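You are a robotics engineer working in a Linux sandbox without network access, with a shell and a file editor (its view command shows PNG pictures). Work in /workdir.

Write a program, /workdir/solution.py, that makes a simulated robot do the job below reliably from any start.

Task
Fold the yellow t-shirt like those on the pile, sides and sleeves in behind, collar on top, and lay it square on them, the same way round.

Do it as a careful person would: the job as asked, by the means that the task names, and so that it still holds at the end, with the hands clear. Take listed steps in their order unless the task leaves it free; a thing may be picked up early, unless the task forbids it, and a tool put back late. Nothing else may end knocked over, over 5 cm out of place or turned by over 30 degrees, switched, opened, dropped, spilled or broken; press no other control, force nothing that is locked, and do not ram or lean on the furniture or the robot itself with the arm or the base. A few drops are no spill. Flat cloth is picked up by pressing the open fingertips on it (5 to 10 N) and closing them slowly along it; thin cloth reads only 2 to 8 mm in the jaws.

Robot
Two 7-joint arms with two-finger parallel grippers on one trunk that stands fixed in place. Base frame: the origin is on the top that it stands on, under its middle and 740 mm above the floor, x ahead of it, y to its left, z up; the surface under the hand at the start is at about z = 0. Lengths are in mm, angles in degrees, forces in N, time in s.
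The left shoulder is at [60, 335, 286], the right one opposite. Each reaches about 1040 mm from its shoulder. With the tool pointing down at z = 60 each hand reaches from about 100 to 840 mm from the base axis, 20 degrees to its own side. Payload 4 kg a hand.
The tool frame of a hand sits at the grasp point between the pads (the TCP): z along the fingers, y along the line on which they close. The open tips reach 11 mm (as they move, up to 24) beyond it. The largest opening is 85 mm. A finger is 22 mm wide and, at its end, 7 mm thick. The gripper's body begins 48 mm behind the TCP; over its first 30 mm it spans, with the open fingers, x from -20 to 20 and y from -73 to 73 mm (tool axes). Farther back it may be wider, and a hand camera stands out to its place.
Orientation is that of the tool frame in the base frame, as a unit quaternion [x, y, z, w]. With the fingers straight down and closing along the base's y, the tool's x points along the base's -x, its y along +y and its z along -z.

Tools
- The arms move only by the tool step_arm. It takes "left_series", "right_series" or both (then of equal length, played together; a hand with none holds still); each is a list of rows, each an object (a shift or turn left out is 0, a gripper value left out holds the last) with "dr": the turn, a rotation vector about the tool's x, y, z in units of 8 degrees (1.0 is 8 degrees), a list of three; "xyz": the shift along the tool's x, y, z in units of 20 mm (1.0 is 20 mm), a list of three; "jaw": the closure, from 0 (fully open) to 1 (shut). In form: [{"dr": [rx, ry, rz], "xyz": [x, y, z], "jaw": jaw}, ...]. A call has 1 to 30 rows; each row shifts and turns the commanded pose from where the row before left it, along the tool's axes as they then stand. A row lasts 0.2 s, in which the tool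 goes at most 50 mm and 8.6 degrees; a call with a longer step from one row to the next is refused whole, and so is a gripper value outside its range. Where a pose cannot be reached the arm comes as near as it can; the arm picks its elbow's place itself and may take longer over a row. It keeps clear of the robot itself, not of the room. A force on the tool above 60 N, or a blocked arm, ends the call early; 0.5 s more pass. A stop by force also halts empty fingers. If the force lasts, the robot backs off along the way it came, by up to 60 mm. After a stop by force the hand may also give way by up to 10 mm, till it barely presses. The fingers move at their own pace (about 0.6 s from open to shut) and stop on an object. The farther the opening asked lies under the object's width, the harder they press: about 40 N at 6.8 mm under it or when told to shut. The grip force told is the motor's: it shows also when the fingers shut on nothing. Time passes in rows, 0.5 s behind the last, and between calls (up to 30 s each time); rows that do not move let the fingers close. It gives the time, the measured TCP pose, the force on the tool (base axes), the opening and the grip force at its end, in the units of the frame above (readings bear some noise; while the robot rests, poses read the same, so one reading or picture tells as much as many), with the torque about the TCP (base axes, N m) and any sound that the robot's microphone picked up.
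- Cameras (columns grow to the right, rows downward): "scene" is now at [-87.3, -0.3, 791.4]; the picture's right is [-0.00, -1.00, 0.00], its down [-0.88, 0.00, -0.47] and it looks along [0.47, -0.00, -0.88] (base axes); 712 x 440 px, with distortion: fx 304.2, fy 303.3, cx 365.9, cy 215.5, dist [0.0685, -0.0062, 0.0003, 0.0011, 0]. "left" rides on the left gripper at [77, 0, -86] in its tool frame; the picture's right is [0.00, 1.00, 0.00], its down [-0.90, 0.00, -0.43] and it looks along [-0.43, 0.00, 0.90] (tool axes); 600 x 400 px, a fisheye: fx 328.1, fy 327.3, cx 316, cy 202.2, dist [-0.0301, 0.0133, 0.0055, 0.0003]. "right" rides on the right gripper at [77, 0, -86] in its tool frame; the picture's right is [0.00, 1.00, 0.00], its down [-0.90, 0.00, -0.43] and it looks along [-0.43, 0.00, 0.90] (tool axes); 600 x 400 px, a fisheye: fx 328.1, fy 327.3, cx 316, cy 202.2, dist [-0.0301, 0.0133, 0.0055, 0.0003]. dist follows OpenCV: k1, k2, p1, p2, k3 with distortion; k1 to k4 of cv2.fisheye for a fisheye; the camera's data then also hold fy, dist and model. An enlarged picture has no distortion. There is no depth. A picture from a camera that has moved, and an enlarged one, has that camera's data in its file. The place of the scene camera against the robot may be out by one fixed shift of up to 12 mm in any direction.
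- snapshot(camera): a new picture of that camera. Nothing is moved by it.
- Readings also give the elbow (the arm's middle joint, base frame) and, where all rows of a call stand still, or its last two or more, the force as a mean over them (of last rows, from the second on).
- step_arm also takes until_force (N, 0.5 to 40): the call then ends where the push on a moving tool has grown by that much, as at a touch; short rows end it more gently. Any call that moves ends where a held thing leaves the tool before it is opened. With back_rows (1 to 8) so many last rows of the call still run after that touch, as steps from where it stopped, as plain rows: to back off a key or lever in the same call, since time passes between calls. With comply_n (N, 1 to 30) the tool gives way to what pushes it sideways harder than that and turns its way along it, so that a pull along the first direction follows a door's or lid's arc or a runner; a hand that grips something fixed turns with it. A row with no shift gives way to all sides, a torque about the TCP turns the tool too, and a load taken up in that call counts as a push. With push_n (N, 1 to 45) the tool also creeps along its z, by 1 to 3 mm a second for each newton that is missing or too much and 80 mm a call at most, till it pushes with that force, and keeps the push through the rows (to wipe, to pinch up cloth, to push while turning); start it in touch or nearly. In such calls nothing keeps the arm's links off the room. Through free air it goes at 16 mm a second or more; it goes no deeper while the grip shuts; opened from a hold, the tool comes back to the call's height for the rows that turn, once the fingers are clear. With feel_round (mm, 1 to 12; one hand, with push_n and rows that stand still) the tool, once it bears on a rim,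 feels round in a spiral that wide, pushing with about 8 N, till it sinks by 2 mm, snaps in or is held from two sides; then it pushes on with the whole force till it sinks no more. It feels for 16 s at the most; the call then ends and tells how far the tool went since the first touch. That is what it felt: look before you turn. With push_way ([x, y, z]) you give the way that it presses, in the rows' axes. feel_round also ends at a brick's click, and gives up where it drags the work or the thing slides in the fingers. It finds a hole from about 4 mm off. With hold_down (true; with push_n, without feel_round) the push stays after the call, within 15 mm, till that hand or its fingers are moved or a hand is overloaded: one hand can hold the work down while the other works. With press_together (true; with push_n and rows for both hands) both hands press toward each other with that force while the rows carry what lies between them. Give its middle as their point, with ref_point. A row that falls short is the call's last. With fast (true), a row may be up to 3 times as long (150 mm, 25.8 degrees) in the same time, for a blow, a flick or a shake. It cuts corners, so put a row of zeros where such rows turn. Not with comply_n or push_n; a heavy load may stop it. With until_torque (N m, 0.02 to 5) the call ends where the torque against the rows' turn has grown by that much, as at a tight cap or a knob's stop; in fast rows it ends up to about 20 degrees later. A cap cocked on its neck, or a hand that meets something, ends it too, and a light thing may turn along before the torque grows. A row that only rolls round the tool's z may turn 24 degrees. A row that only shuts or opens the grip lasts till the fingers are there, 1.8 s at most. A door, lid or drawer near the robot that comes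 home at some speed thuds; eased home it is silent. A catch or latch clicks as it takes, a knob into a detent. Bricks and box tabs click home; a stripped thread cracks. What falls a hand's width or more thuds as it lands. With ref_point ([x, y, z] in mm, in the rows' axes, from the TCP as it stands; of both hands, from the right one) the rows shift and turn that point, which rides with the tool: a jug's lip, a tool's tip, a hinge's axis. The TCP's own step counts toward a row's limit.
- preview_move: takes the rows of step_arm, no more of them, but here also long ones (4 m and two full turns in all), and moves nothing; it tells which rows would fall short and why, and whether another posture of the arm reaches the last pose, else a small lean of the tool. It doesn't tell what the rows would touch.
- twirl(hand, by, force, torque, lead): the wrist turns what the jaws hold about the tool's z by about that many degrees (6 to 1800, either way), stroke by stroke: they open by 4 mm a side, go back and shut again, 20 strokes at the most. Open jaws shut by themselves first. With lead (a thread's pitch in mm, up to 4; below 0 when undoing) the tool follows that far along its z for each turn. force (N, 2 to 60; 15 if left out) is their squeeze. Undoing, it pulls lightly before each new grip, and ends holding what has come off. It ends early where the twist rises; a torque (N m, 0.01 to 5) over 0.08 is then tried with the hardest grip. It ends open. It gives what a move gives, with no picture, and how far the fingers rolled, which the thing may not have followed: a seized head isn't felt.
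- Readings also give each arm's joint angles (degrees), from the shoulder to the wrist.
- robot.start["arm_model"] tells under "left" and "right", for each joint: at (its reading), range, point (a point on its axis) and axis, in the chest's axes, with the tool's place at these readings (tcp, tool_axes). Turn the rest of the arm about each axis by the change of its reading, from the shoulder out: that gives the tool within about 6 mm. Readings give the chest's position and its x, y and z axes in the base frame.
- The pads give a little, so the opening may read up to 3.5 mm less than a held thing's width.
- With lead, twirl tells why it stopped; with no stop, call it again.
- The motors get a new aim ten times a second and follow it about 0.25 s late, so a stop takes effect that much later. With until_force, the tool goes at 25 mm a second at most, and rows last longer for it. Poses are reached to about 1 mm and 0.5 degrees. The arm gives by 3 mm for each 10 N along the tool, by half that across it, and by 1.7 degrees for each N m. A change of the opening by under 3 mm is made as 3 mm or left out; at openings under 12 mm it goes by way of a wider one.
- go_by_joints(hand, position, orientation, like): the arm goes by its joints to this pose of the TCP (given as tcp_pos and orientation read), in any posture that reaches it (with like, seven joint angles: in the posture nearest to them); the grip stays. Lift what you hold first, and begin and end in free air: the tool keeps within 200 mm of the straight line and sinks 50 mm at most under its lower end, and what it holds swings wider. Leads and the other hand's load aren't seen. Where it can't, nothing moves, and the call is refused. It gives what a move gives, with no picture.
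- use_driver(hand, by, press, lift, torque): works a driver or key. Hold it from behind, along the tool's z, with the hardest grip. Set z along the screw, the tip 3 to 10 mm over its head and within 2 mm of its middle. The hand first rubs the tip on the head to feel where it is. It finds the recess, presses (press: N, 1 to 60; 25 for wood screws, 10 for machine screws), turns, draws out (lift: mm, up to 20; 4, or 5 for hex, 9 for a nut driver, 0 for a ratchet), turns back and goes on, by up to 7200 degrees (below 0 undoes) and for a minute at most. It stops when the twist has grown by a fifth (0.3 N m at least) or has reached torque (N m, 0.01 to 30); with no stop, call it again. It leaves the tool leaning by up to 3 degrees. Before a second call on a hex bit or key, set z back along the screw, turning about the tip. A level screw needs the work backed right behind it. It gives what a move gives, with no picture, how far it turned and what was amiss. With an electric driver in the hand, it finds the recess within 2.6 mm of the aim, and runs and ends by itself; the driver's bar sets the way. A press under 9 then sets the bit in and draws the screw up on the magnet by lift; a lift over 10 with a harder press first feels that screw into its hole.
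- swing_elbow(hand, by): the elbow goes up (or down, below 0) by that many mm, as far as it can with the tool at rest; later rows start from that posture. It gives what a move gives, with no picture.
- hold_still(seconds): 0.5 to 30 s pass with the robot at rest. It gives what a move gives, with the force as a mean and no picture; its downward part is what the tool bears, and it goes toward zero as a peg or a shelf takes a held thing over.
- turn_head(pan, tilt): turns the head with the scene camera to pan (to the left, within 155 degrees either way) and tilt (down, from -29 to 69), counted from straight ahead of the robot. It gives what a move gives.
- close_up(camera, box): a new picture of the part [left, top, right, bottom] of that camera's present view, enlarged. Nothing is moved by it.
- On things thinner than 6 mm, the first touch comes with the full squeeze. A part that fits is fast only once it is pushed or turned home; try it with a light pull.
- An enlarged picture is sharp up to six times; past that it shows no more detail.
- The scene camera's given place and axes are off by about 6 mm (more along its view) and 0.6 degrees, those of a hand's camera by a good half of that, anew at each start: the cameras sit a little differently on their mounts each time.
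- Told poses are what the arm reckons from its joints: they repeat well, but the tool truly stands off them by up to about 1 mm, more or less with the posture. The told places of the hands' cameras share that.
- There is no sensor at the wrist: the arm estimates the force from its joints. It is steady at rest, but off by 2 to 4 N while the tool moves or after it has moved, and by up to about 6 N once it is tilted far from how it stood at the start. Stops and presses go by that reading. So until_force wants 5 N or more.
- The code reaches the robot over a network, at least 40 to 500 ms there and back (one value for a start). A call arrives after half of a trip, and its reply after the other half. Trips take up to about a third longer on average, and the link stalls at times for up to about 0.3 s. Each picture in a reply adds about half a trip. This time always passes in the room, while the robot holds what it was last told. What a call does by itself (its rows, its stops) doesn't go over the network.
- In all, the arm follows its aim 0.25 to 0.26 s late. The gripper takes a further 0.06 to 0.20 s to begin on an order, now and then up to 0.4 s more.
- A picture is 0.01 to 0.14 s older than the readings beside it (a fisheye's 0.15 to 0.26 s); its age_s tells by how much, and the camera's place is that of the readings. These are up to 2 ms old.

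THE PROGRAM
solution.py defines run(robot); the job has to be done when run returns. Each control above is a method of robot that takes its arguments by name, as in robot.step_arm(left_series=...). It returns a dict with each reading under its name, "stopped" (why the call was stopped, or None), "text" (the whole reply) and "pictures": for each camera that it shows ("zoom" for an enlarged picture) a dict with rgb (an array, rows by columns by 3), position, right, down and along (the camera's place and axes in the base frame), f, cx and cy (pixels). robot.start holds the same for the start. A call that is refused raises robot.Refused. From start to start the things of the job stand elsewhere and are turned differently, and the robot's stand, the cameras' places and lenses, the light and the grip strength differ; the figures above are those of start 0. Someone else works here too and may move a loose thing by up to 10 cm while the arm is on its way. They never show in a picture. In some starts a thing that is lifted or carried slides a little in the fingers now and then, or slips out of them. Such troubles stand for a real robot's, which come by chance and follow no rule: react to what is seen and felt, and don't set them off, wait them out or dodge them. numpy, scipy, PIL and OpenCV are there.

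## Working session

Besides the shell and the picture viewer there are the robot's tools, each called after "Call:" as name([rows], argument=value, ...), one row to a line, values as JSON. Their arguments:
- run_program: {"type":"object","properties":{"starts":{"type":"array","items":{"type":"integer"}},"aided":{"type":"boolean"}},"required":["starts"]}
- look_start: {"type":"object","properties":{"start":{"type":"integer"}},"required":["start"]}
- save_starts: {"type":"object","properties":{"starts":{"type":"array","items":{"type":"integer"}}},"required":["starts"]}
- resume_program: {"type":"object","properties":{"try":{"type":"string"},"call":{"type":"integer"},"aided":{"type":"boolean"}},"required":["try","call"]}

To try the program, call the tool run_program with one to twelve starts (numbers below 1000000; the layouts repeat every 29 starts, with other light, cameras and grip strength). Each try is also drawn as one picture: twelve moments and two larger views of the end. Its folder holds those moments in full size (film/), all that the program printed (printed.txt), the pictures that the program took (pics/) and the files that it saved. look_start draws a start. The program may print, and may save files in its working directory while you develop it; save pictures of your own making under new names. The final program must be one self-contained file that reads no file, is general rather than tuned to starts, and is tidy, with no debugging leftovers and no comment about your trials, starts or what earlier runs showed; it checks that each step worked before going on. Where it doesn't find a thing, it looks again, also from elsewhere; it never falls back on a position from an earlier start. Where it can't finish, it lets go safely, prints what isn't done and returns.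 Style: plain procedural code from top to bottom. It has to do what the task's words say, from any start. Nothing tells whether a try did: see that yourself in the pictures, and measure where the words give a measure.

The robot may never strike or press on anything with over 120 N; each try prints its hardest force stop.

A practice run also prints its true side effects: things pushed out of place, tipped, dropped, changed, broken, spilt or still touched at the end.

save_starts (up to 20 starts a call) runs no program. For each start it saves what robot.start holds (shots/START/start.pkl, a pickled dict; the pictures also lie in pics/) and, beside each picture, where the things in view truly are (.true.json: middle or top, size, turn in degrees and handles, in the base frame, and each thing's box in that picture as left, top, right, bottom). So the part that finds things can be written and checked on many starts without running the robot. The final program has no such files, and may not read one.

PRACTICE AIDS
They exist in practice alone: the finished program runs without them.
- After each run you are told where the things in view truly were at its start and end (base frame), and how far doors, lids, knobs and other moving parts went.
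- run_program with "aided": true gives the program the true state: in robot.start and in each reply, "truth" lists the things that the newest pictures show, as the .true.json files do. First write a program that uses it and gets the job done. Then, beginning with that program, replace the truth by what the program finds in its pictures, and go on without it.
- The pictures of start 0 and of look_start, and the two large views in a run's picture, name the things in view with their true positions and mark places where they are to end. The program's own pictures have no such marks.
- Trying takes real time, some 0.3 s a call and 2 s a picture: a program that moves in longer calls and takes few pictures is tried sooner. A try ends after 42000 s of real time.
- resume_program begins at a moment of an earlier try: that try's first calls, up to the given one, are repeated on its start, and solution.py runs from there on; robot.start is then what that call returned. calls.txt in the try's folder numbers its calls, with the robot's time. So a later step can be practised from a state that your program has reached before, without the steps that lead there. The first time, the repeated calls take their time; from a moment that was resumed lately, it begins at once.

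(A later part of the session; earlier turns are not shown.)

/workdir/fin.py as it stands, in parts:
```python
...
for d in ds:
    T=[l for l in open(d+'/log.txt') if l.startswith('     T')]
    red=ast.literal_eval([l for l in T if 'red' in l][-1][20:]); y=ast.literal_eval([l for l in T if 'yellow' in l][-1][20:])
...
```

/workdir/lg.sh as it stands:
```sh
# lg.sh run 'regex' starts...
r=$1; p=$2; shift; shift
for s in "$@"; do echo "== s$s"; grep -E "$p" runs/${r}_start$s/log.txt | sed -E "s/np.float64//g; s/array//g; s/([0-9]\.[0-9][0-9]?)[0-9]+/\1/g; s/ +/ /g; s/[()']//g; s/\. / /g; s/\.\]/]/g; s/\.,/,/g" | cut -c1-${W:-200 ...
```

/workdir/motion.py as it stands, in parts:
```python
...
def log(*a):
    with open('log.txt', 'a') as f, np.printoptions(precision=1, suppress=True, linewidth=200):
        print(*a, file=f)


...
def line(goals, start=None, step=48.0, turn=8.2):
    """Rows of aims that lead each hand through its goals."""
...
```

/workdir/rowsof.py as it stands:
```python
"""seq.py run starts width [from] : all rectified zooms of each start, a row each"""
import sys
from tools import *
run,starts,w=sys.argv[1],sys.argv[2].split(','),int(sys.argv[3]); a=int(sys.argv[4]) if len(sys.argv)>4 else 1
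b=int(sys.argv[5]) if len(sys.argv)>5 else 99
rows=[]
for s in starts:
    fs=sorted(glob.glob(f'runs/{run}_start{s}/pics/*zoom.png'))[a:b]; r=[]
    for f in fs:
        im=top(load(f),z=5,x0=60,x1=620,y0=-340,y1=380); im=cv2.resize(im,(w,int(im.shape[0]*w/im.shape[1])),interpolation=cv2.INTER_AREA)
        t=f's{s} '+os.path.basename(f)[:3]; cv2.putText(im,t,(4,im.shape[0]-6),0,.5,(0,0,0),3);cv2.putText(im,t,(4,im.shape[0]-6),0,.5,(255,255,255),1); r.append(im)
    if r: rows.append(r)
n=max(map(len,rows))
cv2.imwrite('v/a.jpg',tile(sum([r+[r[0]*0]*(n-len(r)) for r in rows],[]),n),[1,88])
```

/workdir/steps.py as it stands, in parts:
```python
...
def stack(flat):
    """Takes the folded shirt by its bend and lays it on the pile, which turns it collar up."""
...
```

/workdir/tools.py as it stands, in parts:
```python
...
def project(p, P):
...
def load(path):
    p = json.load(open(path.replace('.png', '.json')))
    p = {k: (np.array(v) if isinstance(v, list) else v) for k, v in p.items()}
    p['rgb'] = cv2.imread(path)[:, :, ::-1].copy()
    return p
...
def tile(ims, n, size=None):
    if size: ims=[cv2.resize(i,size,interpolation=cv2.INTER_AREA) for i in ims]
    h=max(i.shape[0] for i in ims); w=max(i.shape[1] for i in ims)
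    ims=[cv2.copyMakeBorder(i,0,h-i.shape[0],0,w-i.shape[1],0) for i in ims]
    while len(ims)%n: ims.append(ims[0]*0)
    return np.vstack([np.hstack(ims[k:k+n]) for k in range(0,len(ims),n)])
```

View /workdir/v/a.jpg

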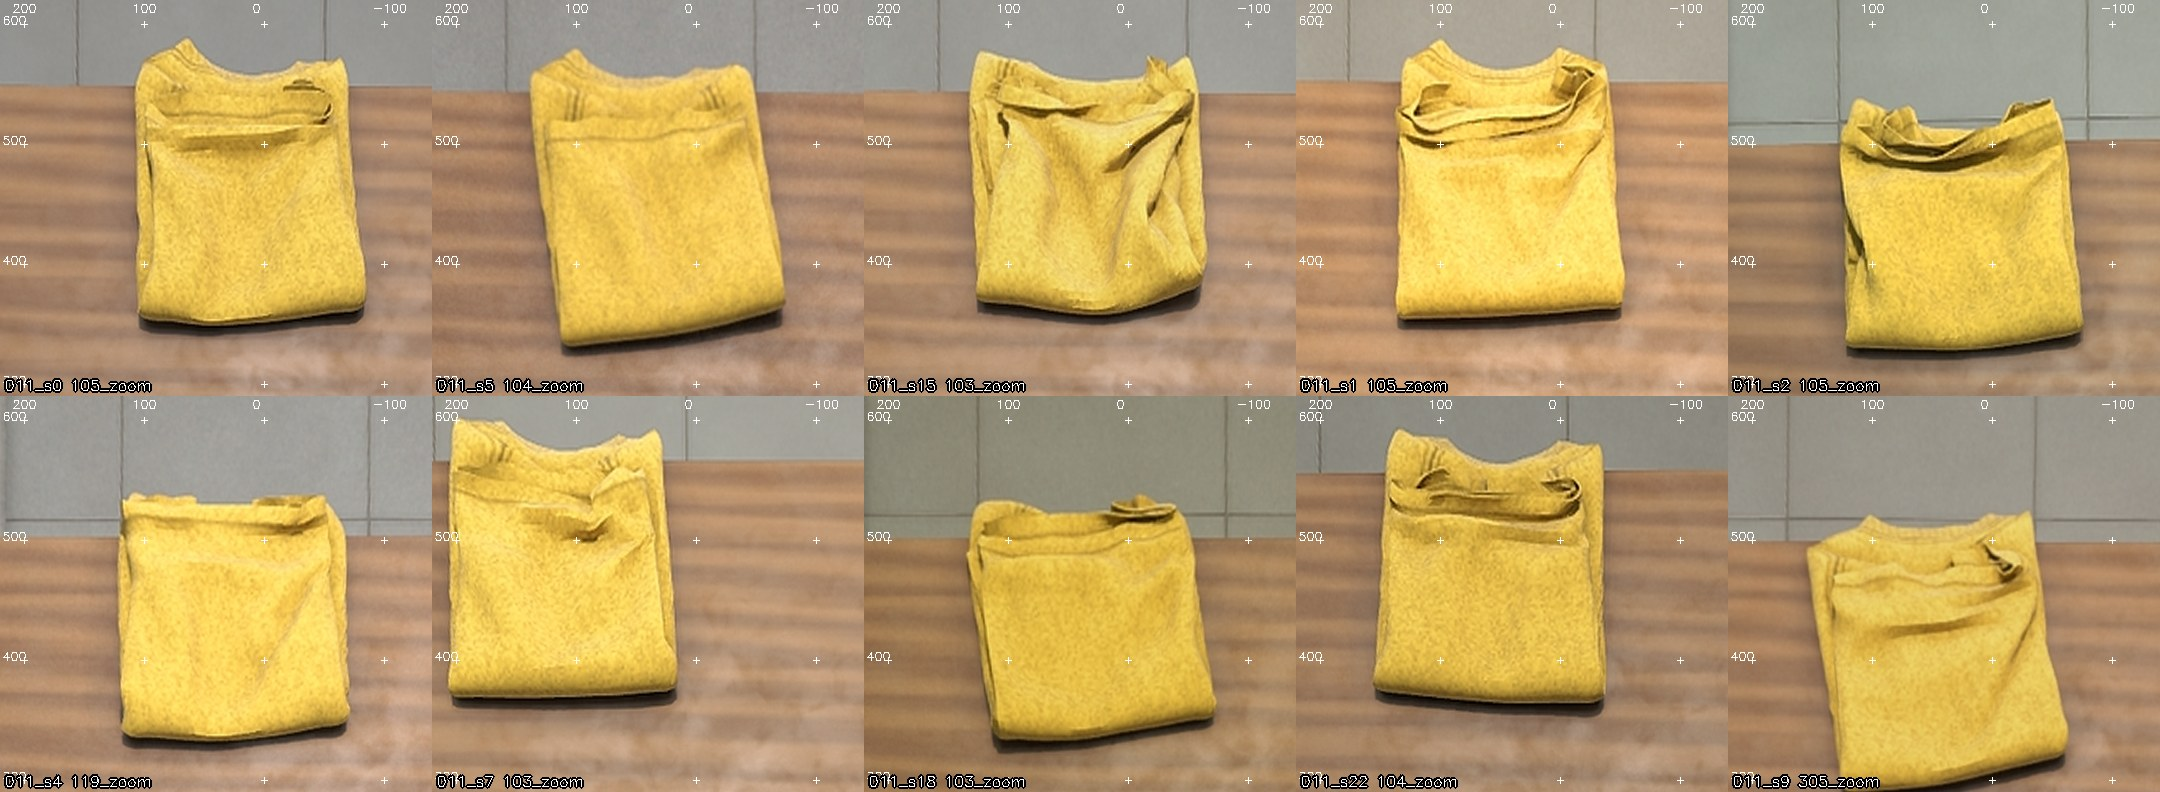

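```bash
cd /workdir && W=200 sh lg.sh 011 '^chosen' 0 1 2 3 4 5 7 12 15 18 22 | awk '{printf "%s ", $2} END {print ""}'; W=260 sh lg.sh 011 'edges|flat\?|^chosen|TROUBLE' 9 | head -22 | cut -c1-260; python mont.py 6 350 '011_start9:zoomT:0,1,2,3,4,5,6,7,12,14,15,16,17,18' '011_start4:zoomT:1,2,3,4'
```

```text
s0 ends side hem s1 ends side hem s2 ends side hem s3 ends side hem s4 ends side side hem s5 ends side hem s7 ends side hem s12 ends side hem s15 ends side hem s18 ends side hem s22 ends side hem 
== s9
 edges [[144.0, 221.0], [146.0, 37.0], -2.5]
chosen ends {left: [152.6, 207.9, 25 , -61.5, -11.9, 22 ], right: [221 , -19.3, 25 , 101 , -1 , 4.9]} {left: -89.99, right: 89.99}
 edges [[141.0, 166.0], [119.0, -109.0], 0.0, [523.0, -55.0], [431.0, 200.0], 8.1, [430.0, 200.0], [189.0, 135.0], 0.1, [130.0, -123.0], [328.0, -148.0], 0.5, [339.0, -112.0], [522.0, -55.0], 0.4]
chosen side {left: [ 426.4, 184.6, 25 , -115.2, -0 , -0 ], right: [144.5, 155 , 25 , -38.7, -7.8, 6.3]} {left: -90.0, right: 89.99}
 edges [[453.0, 219.0], [167.0, 199.0], 5.4, [162.0, -121.0], [407.0, -162.0], 0.9, [158.0, 199.0], [188.0, -47.0], 0.5, [510.0, -114.0], [495.0, 108.0], 0.8]
chosen hem {left: [ 455.5, 199.3, 25 , -142.2, -0 , -0 ], right: [166.1, 185.1, 25 , -45.6, -3.5, 3.6]} {left: -90.0, right: 90.00}
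 edges [[126.0, 166.0], [122.0, -115.0], 2.4, [445.0, -157.0], [513.0, 59.0], 1.4, [137.0, -119.0], [355.0, -106.0], 0.6, [290.0, 205.0], [133.0, 181.0], 0.8]
chosen ends {left: [ 382.9, 254.6, 25 , -116.2, -0 , -0 ], right: [ 134.3, -114 , 25 , 54.3, -5.8, -8.1]} {left: -90.00, right: 90.00}
 edges [[158.0, 225.0], [134.0, -189.0], 0.0, [135.0, -188.0], [328.0, -56.0], 1.0, [336.0, 225.0], [123.0, 297.0], 1.1, [436.0, -76.0], [404.0, 133.0], 1.1]
chosen ends {left: [140.2, 291.2, 25 , -29.4, -30.5, 17.2], right: [ 134.1, -182.9, 25 , 55.2, -11.4, -16.4]} {left: -59.99, right: 90.0}
TROUBLE a hand fell short of its aim
 edges [[205.0, 28.0], [411.0, -16.0], 0.3, [548.0, -11.0], [424.0, 135.0], 0.7]
chosen ends {left: [187.6, 53.6, 25 , -12.1, 0 , -0 ], right: [502.5, -11.1, 25 , 95.4, -0 , 0 ]} {left: -90.0, right: 90.0}
 edges [[262.0, -25.0], [140.0, 213.0], 0.7, [132.0, 141.0], [131.0, -82.0], 0.4, [173.0, -162.0], [262.0, -26.0], 0.3]
chosen ends {left: [143.4, 198.3, 25 , -66.5, -10 , 22.9], right: [ 154.6, -164.4, 25 , 102.1, 4.2, -19.6]} {left: -90.00, right: 90.0}
 edges [[134.0, 225.0], [121.0, -94.0], 0.7, [250.0, 1.0], [135.0, 225.0], 0.4, [138.0, -185.0], [249.0, -11.0], -0.0]
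chosen ends {left: [136.1, 209.5, 25 , -75.3, -6.4, 24.2], right: [ 138.8, -169 , 25 , 90.7, 0.2, -20 ]} {left: -89.99, right: 90.00}
 edges [[128.0, 229.0], [120.0, -97.0], -0.4, [254.0, -3.0], [146.0, 204.0], 0.5, [138.0, -186.0], [254.0, -4.0], 1.1]
chosen ends {left: [131.6, 213.4, 25 , -77 , -5.6, 24.4], right: [ 142.6, -170.1, 25 , 95.1, 1.8, -19.9]} {left: -90.00, right: 89.99}
 edges [[111.0, 154.0], [126.0, -109.0], -2.1, [257.0, -8.0], [108.0, 205.0], 0.0, [143.0, -196.0], [257.0, -10.0], 1.5]
chosen ends {left: [114.8, 191.8, 25 , -72.4, -7.6, 23.8], right: [ 144.6, -180.2, 25 , 98.8, 3.1, -19.8]} {left: -90.0, right: 90.0}
18
```

View /workdir/v/a.jpg

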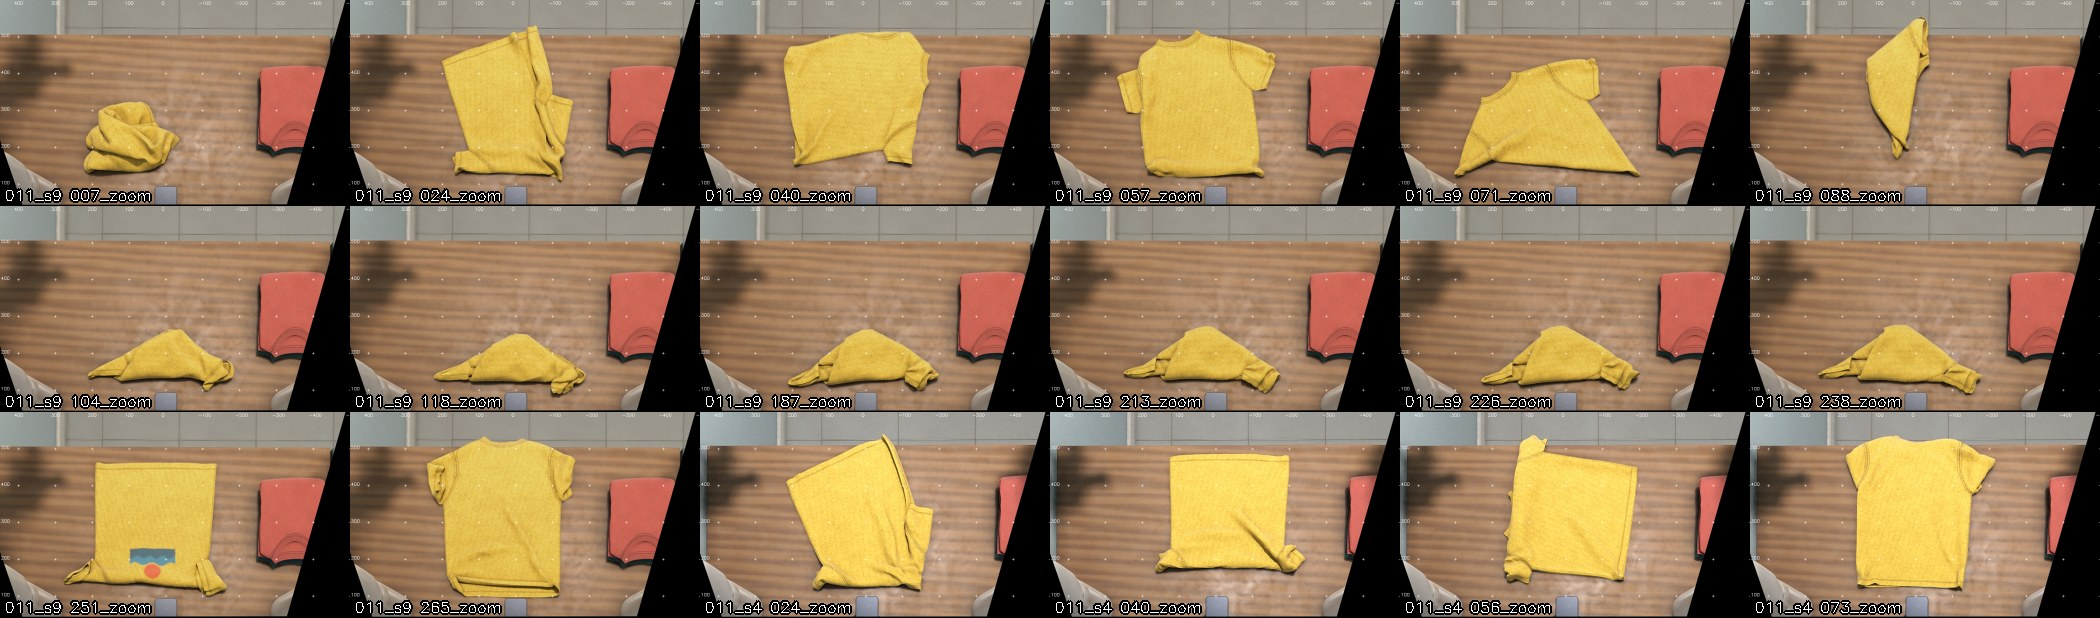

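```bash
cd /workdir && W=330 sh lg.sh 011 'flat\?|^strip|^bend' 0 1 2 3 4 5 7 9 12 15 18 22 | sed 's/origin://; s/axis://'
```

```text
== s0
 flat? { [146.8, 4.1],  [ 1, -0], width: 294.00, length: 435.85} 0.95 sleeves 196.0 -191.0 270.21
strip { [144.9, 13.9],  [1, 0], width: 174.44, length: 435.27} [[-79.0, 82.0], [-82.0, 83.0], [-86.0, 86.0], [-91.0, 90.0], [-86.0, 87.0], [-86.0, 85.0]]
bend 217.82 {right: 212.84, left: 207.34} {left: 14.97, right: 3.97}
== s1
 flat? { [149.3, 30.6],  [1 , 0.1], width: 298.92, length: 430.72} 0.96 sleeves 191.0 -203.0 247.58
strip { [143.9, 33 ],  [1, 0], width: 175.86, length: 434.35} [[-88.0, 84.0], [-85.0, 85.0], [-88.0, 87.0], [-89.0, 90.0], [-88.0, 88.0], [-88.0, 85.0]]
bend 219.47 {right: 218.17, left: 217.28} {left: -1.63, right: -3.39}
== s2
 flat? { [129.6, 7.6],  [1, 0], width: 302.60, length: 399.33} 0.97 sleeves 194.0 -216.0 252.75
strip { [129.1, 6.4],  [1 , 0.1], width: 182.80, length: 408.65} [[-88.0, 83.0], [-88.0, 87.0], [-88.0, 90.0], [-93.0, 91.0], [-91.0, 93.0], [-91.0, 91.0]]
bend 215.08 {right: 212.09, left: 210.78} {left: 2.59, right: -0.01}
== s3
 flat? { [148 , 82.4],  [1, 0], width: 305.00, length: 431.00} 0.97 sleeves 202.0 -235.0 248.00
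== s4
 flat? { [117.9, 24.7],  [ 1 , -0.1], width: 298.38, length: 403.52} 0.95 sleeves 190.0 -210.0 270.02
strip { [120.8, 11.5],  [1 , 0.1], width: 181.43, length: 404.19} [[-85.0, 85.0], [-86.0, 87.0], [-90.0, 91.0], [-92.0, 89.0], [-89.0, 90.0], [-89.0, 92.0]]
bend 216.07 {right: 212.11, left: 206.77} {left: 12.60, right: 1.92}
== s5
 flat? { [148.9, -1.6],  [1, 0], width: 303.15, length: 435.67} 0.97 sleeves 198.0 -205.0 278.21
strip { [144.8, -7 ],  [1 , 0.1], width: 180.92, length: 439.44} [[-82.0, 87.0], [-87.0, 86.0], [-91.0, 88.0], [-91.0, 91.0], [-90.0, 90.0], [-91.0, 91.0]]
bend 214.99 {right: 215.73, left: 203.27} {left: 17.45, right: -5.0}
== s7
 flat? { [153.8, 81.8],  [1, 0], width: 309.16, length: 435.22} 0.98 sleeves 196.0 -202.0 279.31
strip { [152.2, 83.2],  [1 , 0.1], width: 175.51, length: 433.16} [[-85.0, 82.0], [-83.0, 83.0], [-86.0, 86.0], [-87.0, 87.0], [-88.0, 88.0], [-87.0, 89.0]]
bend 213.09 {right: 213.71, left: 215.29} {left: -5.0, right: -5.0}
== s9
 flat? { [95.9, 34.8],  [1, 0], width: 308.15, length: 425.47} 0.97 sleeves 198.0 -203.0 259.68
strip { [93.8, 28.3],  [1 , 0.1], width: 181.46, length: 422.77} [[-84.0, 84.0], [-86.0, 88.0], [-90.0, 90.0], [-92.0, 89.0], [-90.0, 91.0], [-91.0, 93.0]]
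bend 215.82 {right: 219.11, left: 206.71} {left: 12.21, right: -5.0}
== s12
 flat? { [127.9, 38.9],  [1, 0], width: 285.24, length: 399.74} 0.92 sleeves 198.0 -209.0 251.19
== s15
 flat? { [157.9, 3.7],  [1 , 0.1], width: 303.39, length: 427.77} 0.96 sleeves 191.0 -219.0 248.04
strip { [157.9, 1 ],  [1 , 0.1], width: 178.42, length: 427.95} [[-86.0, 74.0], [-82.0, 79.0], [-78.0, 82.0], [-90.0, 88.0], [-92.0, 91.0], [-90.0, 95.0]]
bend 216.54 {right: 206.41, left: 200.41} {left: 26.26, right: 14.26}
== s18
 flat? { [130 , 14.1],  [1, 0], width: 301.59, length: 399.10} 0.96 sleeves 189.0 -221.0 253.39
strip { [127.8, 12.8],  [1 , 0.1], width: 178.12, length: 408.79} [[-87.0, 86.0], [-89.0, 87.0], [-86.0, 87.0], [-90.0, 88.0], [-90.0, 90.0], [-87.0, 94.0]]
bend 216.94 {right: 211.90, left: 211.37} {left: 5.13, right: 4.08}
== s22
 flat? { [147.9, 83.8],  [ 1, -0], width: 309.23, length: 434.64} 0.97 sleeves 198.0 -195.0 273.53
strip { [147 , 81.2],  [ 1 , -0.1], width: 180.38, length: 431.12} [[-80.0, 83.0], [-84.0, 84.0], [-87.0, 86.0], [-94.0, 91.0], [-90.0, 90.0], [-90.0, 90.0]]
bend 215.59 {right: 202.71, left: 205.09} {left: 14.99, right: 19.75}
```

```bash
cd /workdir && python rowsof.py 011 0,1,2,5,7,15,18,22 300 3 7
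```

```text
(no output)
```

View /workdir/v/a.jpg

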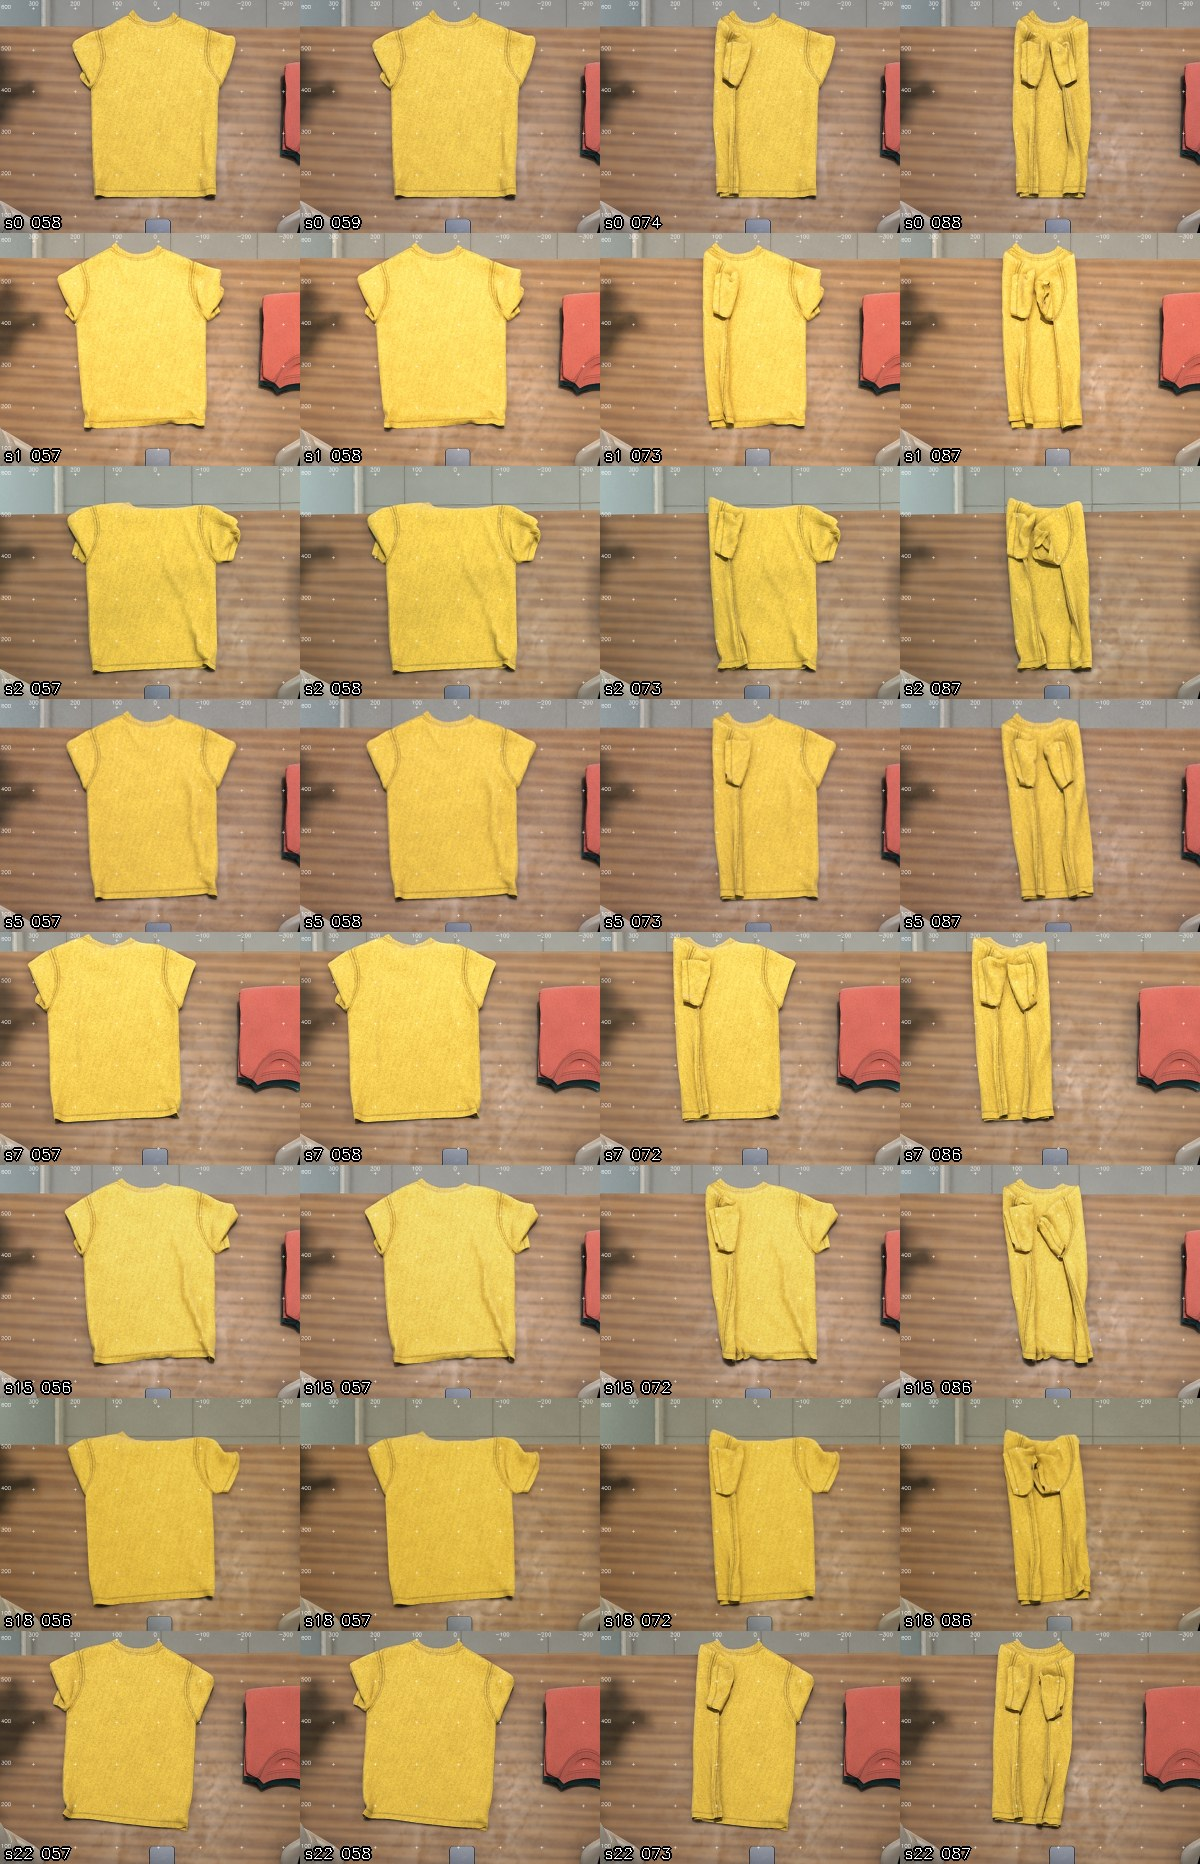

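```bash
cd /workdir && cat > hang.py <<'E'
import sys,re
from tools import *
run=sys.argv[1]; ims=[]
for s in sys.argv[2].split(','):
    d=f'runs/{run}_start{s}'; L=open(d+'/log.txt').read().split('\n')
    fs=sorted(glob.glob(d+'/pics/*_scene.png'))[-3:]
    for tag,f in zip(('up','across'),fs):
        i=max(k for k,l in enumerate(L) if l.startswith('['+tag))
        A=[np.array(eval(re.search(r'\[.*?\]',L[i+k]).group(0)),float) for k in (1,2)]
        T=[a[:3]+24*np.array([np.sin(np.radians(a[4])),np.sin(np.radians(a[5])),-.9]) for a in A]
        m=(T[0]+T[1])/2; p=load(f)
        Z,Y=np.meshgrid(np.arange(m[2]+50,m[2]-260,-1.),np.arange(m[1]+130,m[1]-130,-1.),indexing='ij')
        X=m[0]+(T[0][0]-T[1][0])*(Y-m[1])/(T[0][1]-T[1][1])-(12 if tag=='across' else 0)
        uv=project(p,np.stack([X,Y,Z],-1)).astype(np.float32)
        im=cv2.remap(p['rgb'],uv[...,0],uv[...,1],cv2.INTER_CUBIC)[:,:,::-1].copy()
        for u in (40,130,220): cv2.line(im,(u,0),(u,310),(255,0,0),1)
        cv2.putText(im,f's{s} {tag}',(4,300),0,.5,(255,255,255),1); ims.append(im)
cv2.imwrite('v/a.jpg',tile(ims,6),[1,88])
E
python hang.py 011 0,5,15,1,2,4,7,18,22
```

```text
(no output)
```

View /workdir/v/a.jpg

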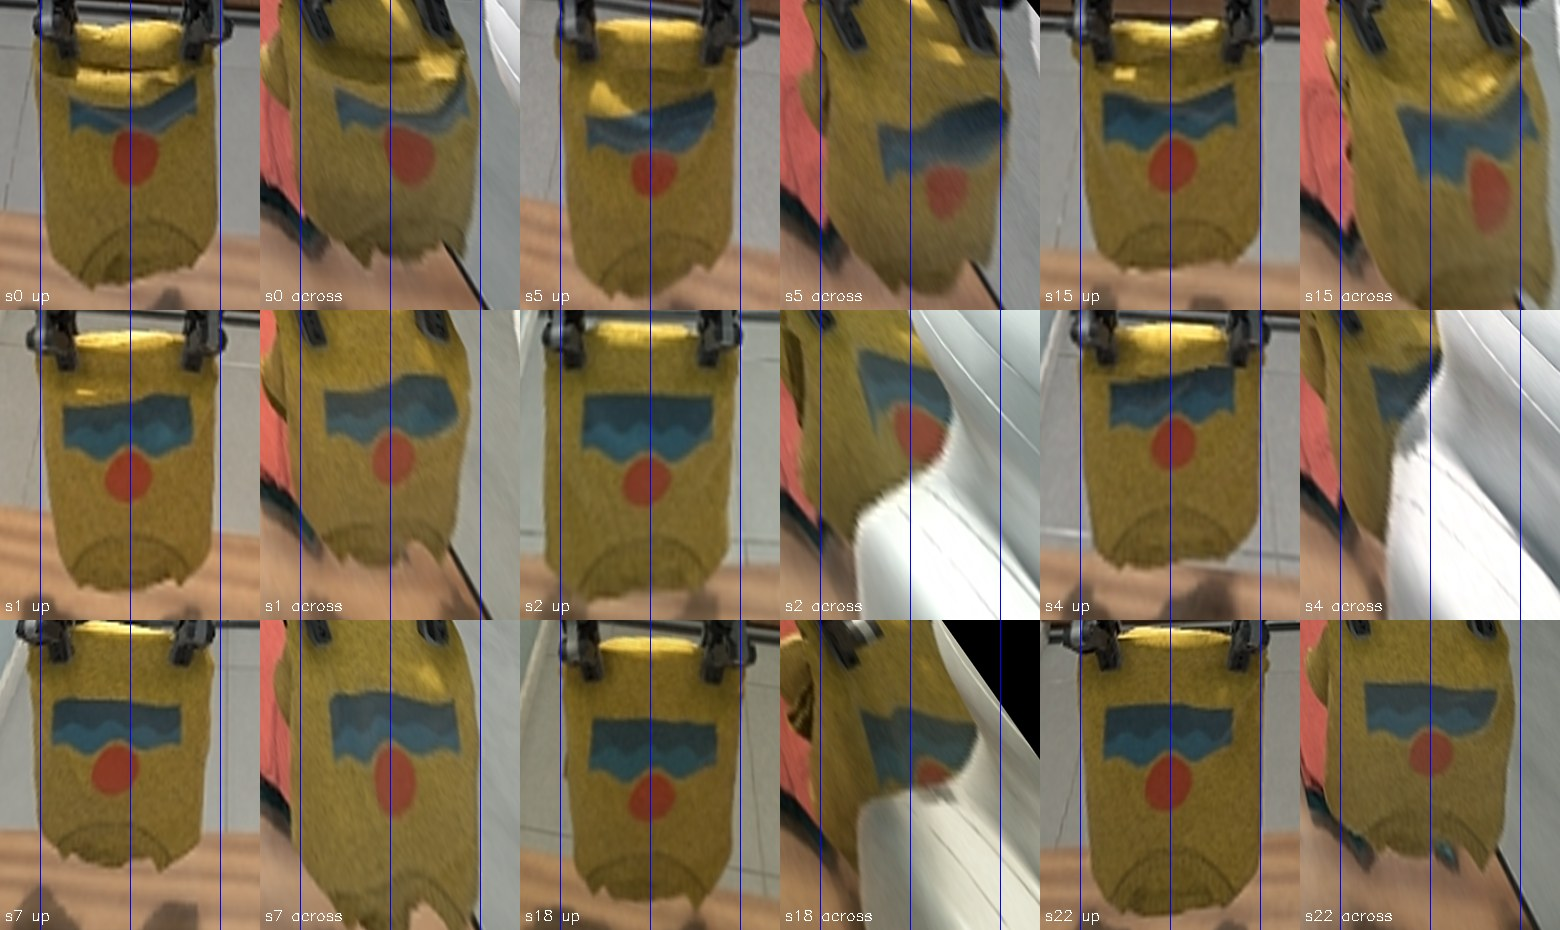

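```bash
cd /workdir && python - <<'E'
from tools import *
ims=[]
for s in (0,5,15,22,18,7):
    z=cv2.imread(sorted(glob.glob(f'runs/011_start{s}/pics/*_zoom.png'))[-1]); print(z.shape)
    z=cv2.resize(z,(620,int(z.shape[0]*620/z.shape[1])),interpolation=cv2.INTER_AREA); cv2.putText(z,f's{s}',(4,20),0,.7,(255,255,255),2); ims.append(z)
cv2.imwrite('v/a.jpg',tile(ims,3),[1,90])
E
cat runs/011_start5/printed.txt | tail -5; ls runs/011_start5/film
```

```text
(443, 712, 3)
(443, 712, 3)
(443, 712, 3)
(443, 712, 3)
(443, 712, 3)
(443, 712, 3)
00_0s.png
01_18s.png
02_31s.png
03_54s.png
04_74s.png
05_96s.png
06_114s.png
07_143s.png
08_167s.png
09_193s.png
10_216s.png
11_234s.png
```

View /workdir/v/a.jpg

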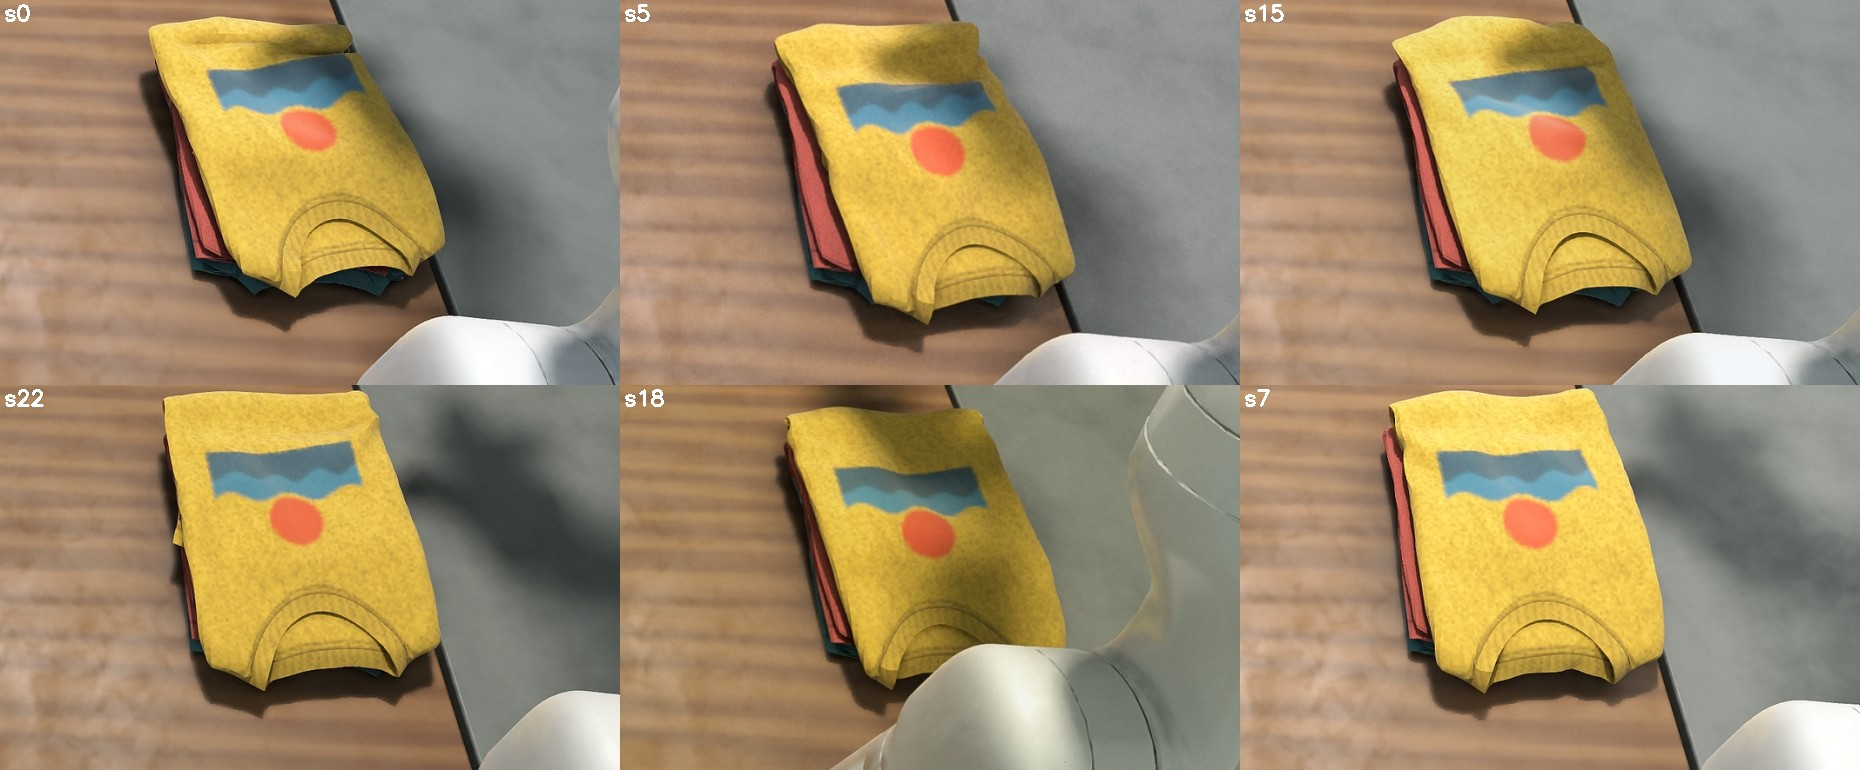

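```bash
cd /workdir && for s in 0 5 15 4 1 2 7 18 22 9; do echo "s$s $(head -1 runs/011_start$s/log.txt | tr -d "' ")"; sed -n '/^bundle/,$p' runs/011_start$s/log.txt | grep -E 'register' | tr -s ' ' | tr '\n' ' '; echo; sed -n '/^bundle/,$p' runs/011_start$s/log.txt | grep -A2 -E '^\[(pressed|pinched)' | grep -E 'left|right' | sed 's/elb.*//' | tr -s ' '; done
```

```text
s0 {B:True,span:4,v:14,gap:40,lean:20,reach:40,taper:5}
 register left [ 5. -7.] 0.97  register right [ 8. -5.] 0.94 
 left [371, 65, 27, -87, 11, -9] F [-0.8, -1.4, 3.8] gap 44.4 
 right [381, -60, 27, -87, 9, 11] F [-1.9, -0.4, 8.2] gap 45.2 
 left [391, 66, 40, -87, 11, -9] F [-0.9, 0.4, -1.4] gap 8.8 
 right [401, -59, 41, -87, 9, 11] F [-0.7, 0.0, 1.0] gap 8.8 
s5 {B:True,span:14,v:14,gap:30,lean:35,reach:40,taper:5}
 register left [ 4. -2.] 0.97  register right [1. 1.] 0.94 
 left [359, 76, 27, -81, 11, -8] F [-2.0, 0.0, 0.9] gap 44.1 
 right [380, -48, 27, -81, 8, 11] F [-1.4, -0.5, 6.1] gap 44.4 
 left [379, 79, 39, -81, 11, -8] F [-2.0, 0.0, -0.4] gap 7.5 
 right [400, -45, 40, -81, 8, 11] F [-0.9, 0.3, -0.3] gap 10.5 
s15 {B:True,span:14,v:14,gap:40,lean:20,reach:24,taper:5}
 register left [ 3. -1.] 0.97  register right [0. 0.] 0.89 
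 left [391, 89, 27, -87, 10, -10] F [0.7, 0.1, 3.3] gap 43.9 
 right [397, -39, 27, -87, 10, 10] F [1.4, 2.0, 0.4] gap 43.9 
 left [411, 90, 39, -87, 10, -10] F [0.0, 0.9, 1.1] gap 8.3 
 right [417, -38, 39, -87, 10, 10] F [0.8, 2.7, -0.5] gap 7.9 
s4 {B:True,span:4,v:14,gap:30,lean:0,reach:40,taper:5}
 register left [4. 1.] 0.95  register right [ 8. -9.] 0.97 
 left [348, 94, 27, -89, 10, -10] F [-0.1, -2.3, 1.5] gap 44.0 
 right [360, -42, 27, -89, 10, 10] F [-0.8, -0.9, 1.3] gap 44.4 
 left [368, 95, 39, -89, 10, -10] F [0.9, -1.0, 0.6] gap 8.4 
 right [380, -41, 39, -89, 10, 10] F [-0.1, -1.7, -0.8] gap 10.0 
s1 {B:True,span:14,v:14,gap:40,lean:0,reach:40,taper:5}
 register left [-4. 0.] 0.97  register right [ 2. -4.] 0.96 
 left [363, 103, 27, -89, 10, -10] F [-0.6, 0.5, 1.2] gap 44.4 
 right [376, -26, 27, -89, 10, 10] F [0.3, 0.6, 0.9] gap 44.4 
 left [383, 104, 39, -89, 10, -10] F [-1.1, 1.3, -1.2] gap 8.1 
 right [396, -25, 39, -89, 10, 10] F [1.2, 1.3, -0.5] gap 8.1 
s2 {B:True,span:4,v:45,gap:40,lean:35,reach:40,taper:5}
 register left [1. 1.] 0.97  register right [-1. -4.] 0.97 
 left [347, 87, 27, -87, 10, -4] F [-1.4, -1.7, 2.7] gap 44.8 
 right [353, -50, 27, -87, 9, 11] F [-0.9, 0.2, 3.2] gap 44.5 
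 left [367, 88, 39, -87, 10, -4] F [-1.6, -1.1, -1.0] gap 7.0 
 right [373, -49, 39, -87, 9, 11] F [-0.4, 0.8, 0.3] gap 7.7 
s7 {B:True,span:4,v:45,gap:30,lean:20,reach:24,taper:5}
 register left [ 3. -2.] 0.98  register right [0. 0.] 0.95 
 left [374, 156, 27, -87, 10, -4] F [1.1, -1.9, 3.5] gap 44.0 
 right [375, 34, 28, -87, 9, 15] F [-0.2, -1.0, 4.0] gap 44.8 
 left [394, 157, 39, -87, 10, -4] F [-0.4, -3.5, -1.7] gap 8.0 
 right [395, 35, 40, -87, 9, 15] F [0.4, 0.7, -0.9] gap 7.2 
s18 {B:True,span:4,v:45,gap:40,lean:0,reach:24,taper:5}
 register left [ 1. -2.] 0.96  register right [2. 0.] 0.98 
 left [347, 86, 27, -82, 11, -8] F [0.0, 1.9, 3.2] gap 44.8 
 right [364, -37, 27, -82, 8, 11] F [-0.2, -0.2, 2.9] gap 44.4 
 left [366, 89, 39, -82, 11, -8] F [0.0, 1.9, -0.6] gap 8.0 
 right [384, -35, 39, -82, 8, 11] F [0.4, 0.7, -0.1] gap 7.6 
s22 {B:False,span:12,v:45,gap:40,lean:35,reach:24,taper:5}
 register left [1. 3.] 0.97  register right [2. 0.] 0.96 
 left [380, 132, 27, 89, 10, -10] F [-1.0, -0.1, 0.9] gap 44.4 
 right [374, -1, 27, 89, 10, 10] F [-0.9, -0.6, 0.9] gap 43.9 
 left [400, 131, 39, 89, 10, -10] F [-0.8, 1.0, -1.1] gap 7.2 
 right [394, -1, 39, 89, 10, 10] F [0.3, 1.2, -0.6] gap 7.9 
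s9 {B:False,span:12,v:45,gap:30,lean:0,reach:24,taper:5}
 register left [ 1. -1.] 0.97  register right [1. 0.] 0.97 
 left [307, 98, 27, -80, 12, -8] F [0.9, 0.2, 0.1] gap 44.5 
 right [332, -29, 27, -80, 8, 12] F [0.8, -0.7, 1.7] gap 44.5 
 left [327, 101, 39, -80, 12, -8] F [-1.1, -0.2, -1.1] gap 7.7 
 right [352, -25, 39, -80, 8, 12] F [0.3, 2.6, 1.0] gap 7.7 
```

```bash
cd /workdir && python mont.py 4 480 '011_start0:right:-3' '011_start5:right:-3' '011_start15:right:-3' '011_start4:right:-3' '011_start2:right:-3' '011_start7:right:-3' '011_start18:right:-3' '011_start22:right:-3'
```

```text
8
```

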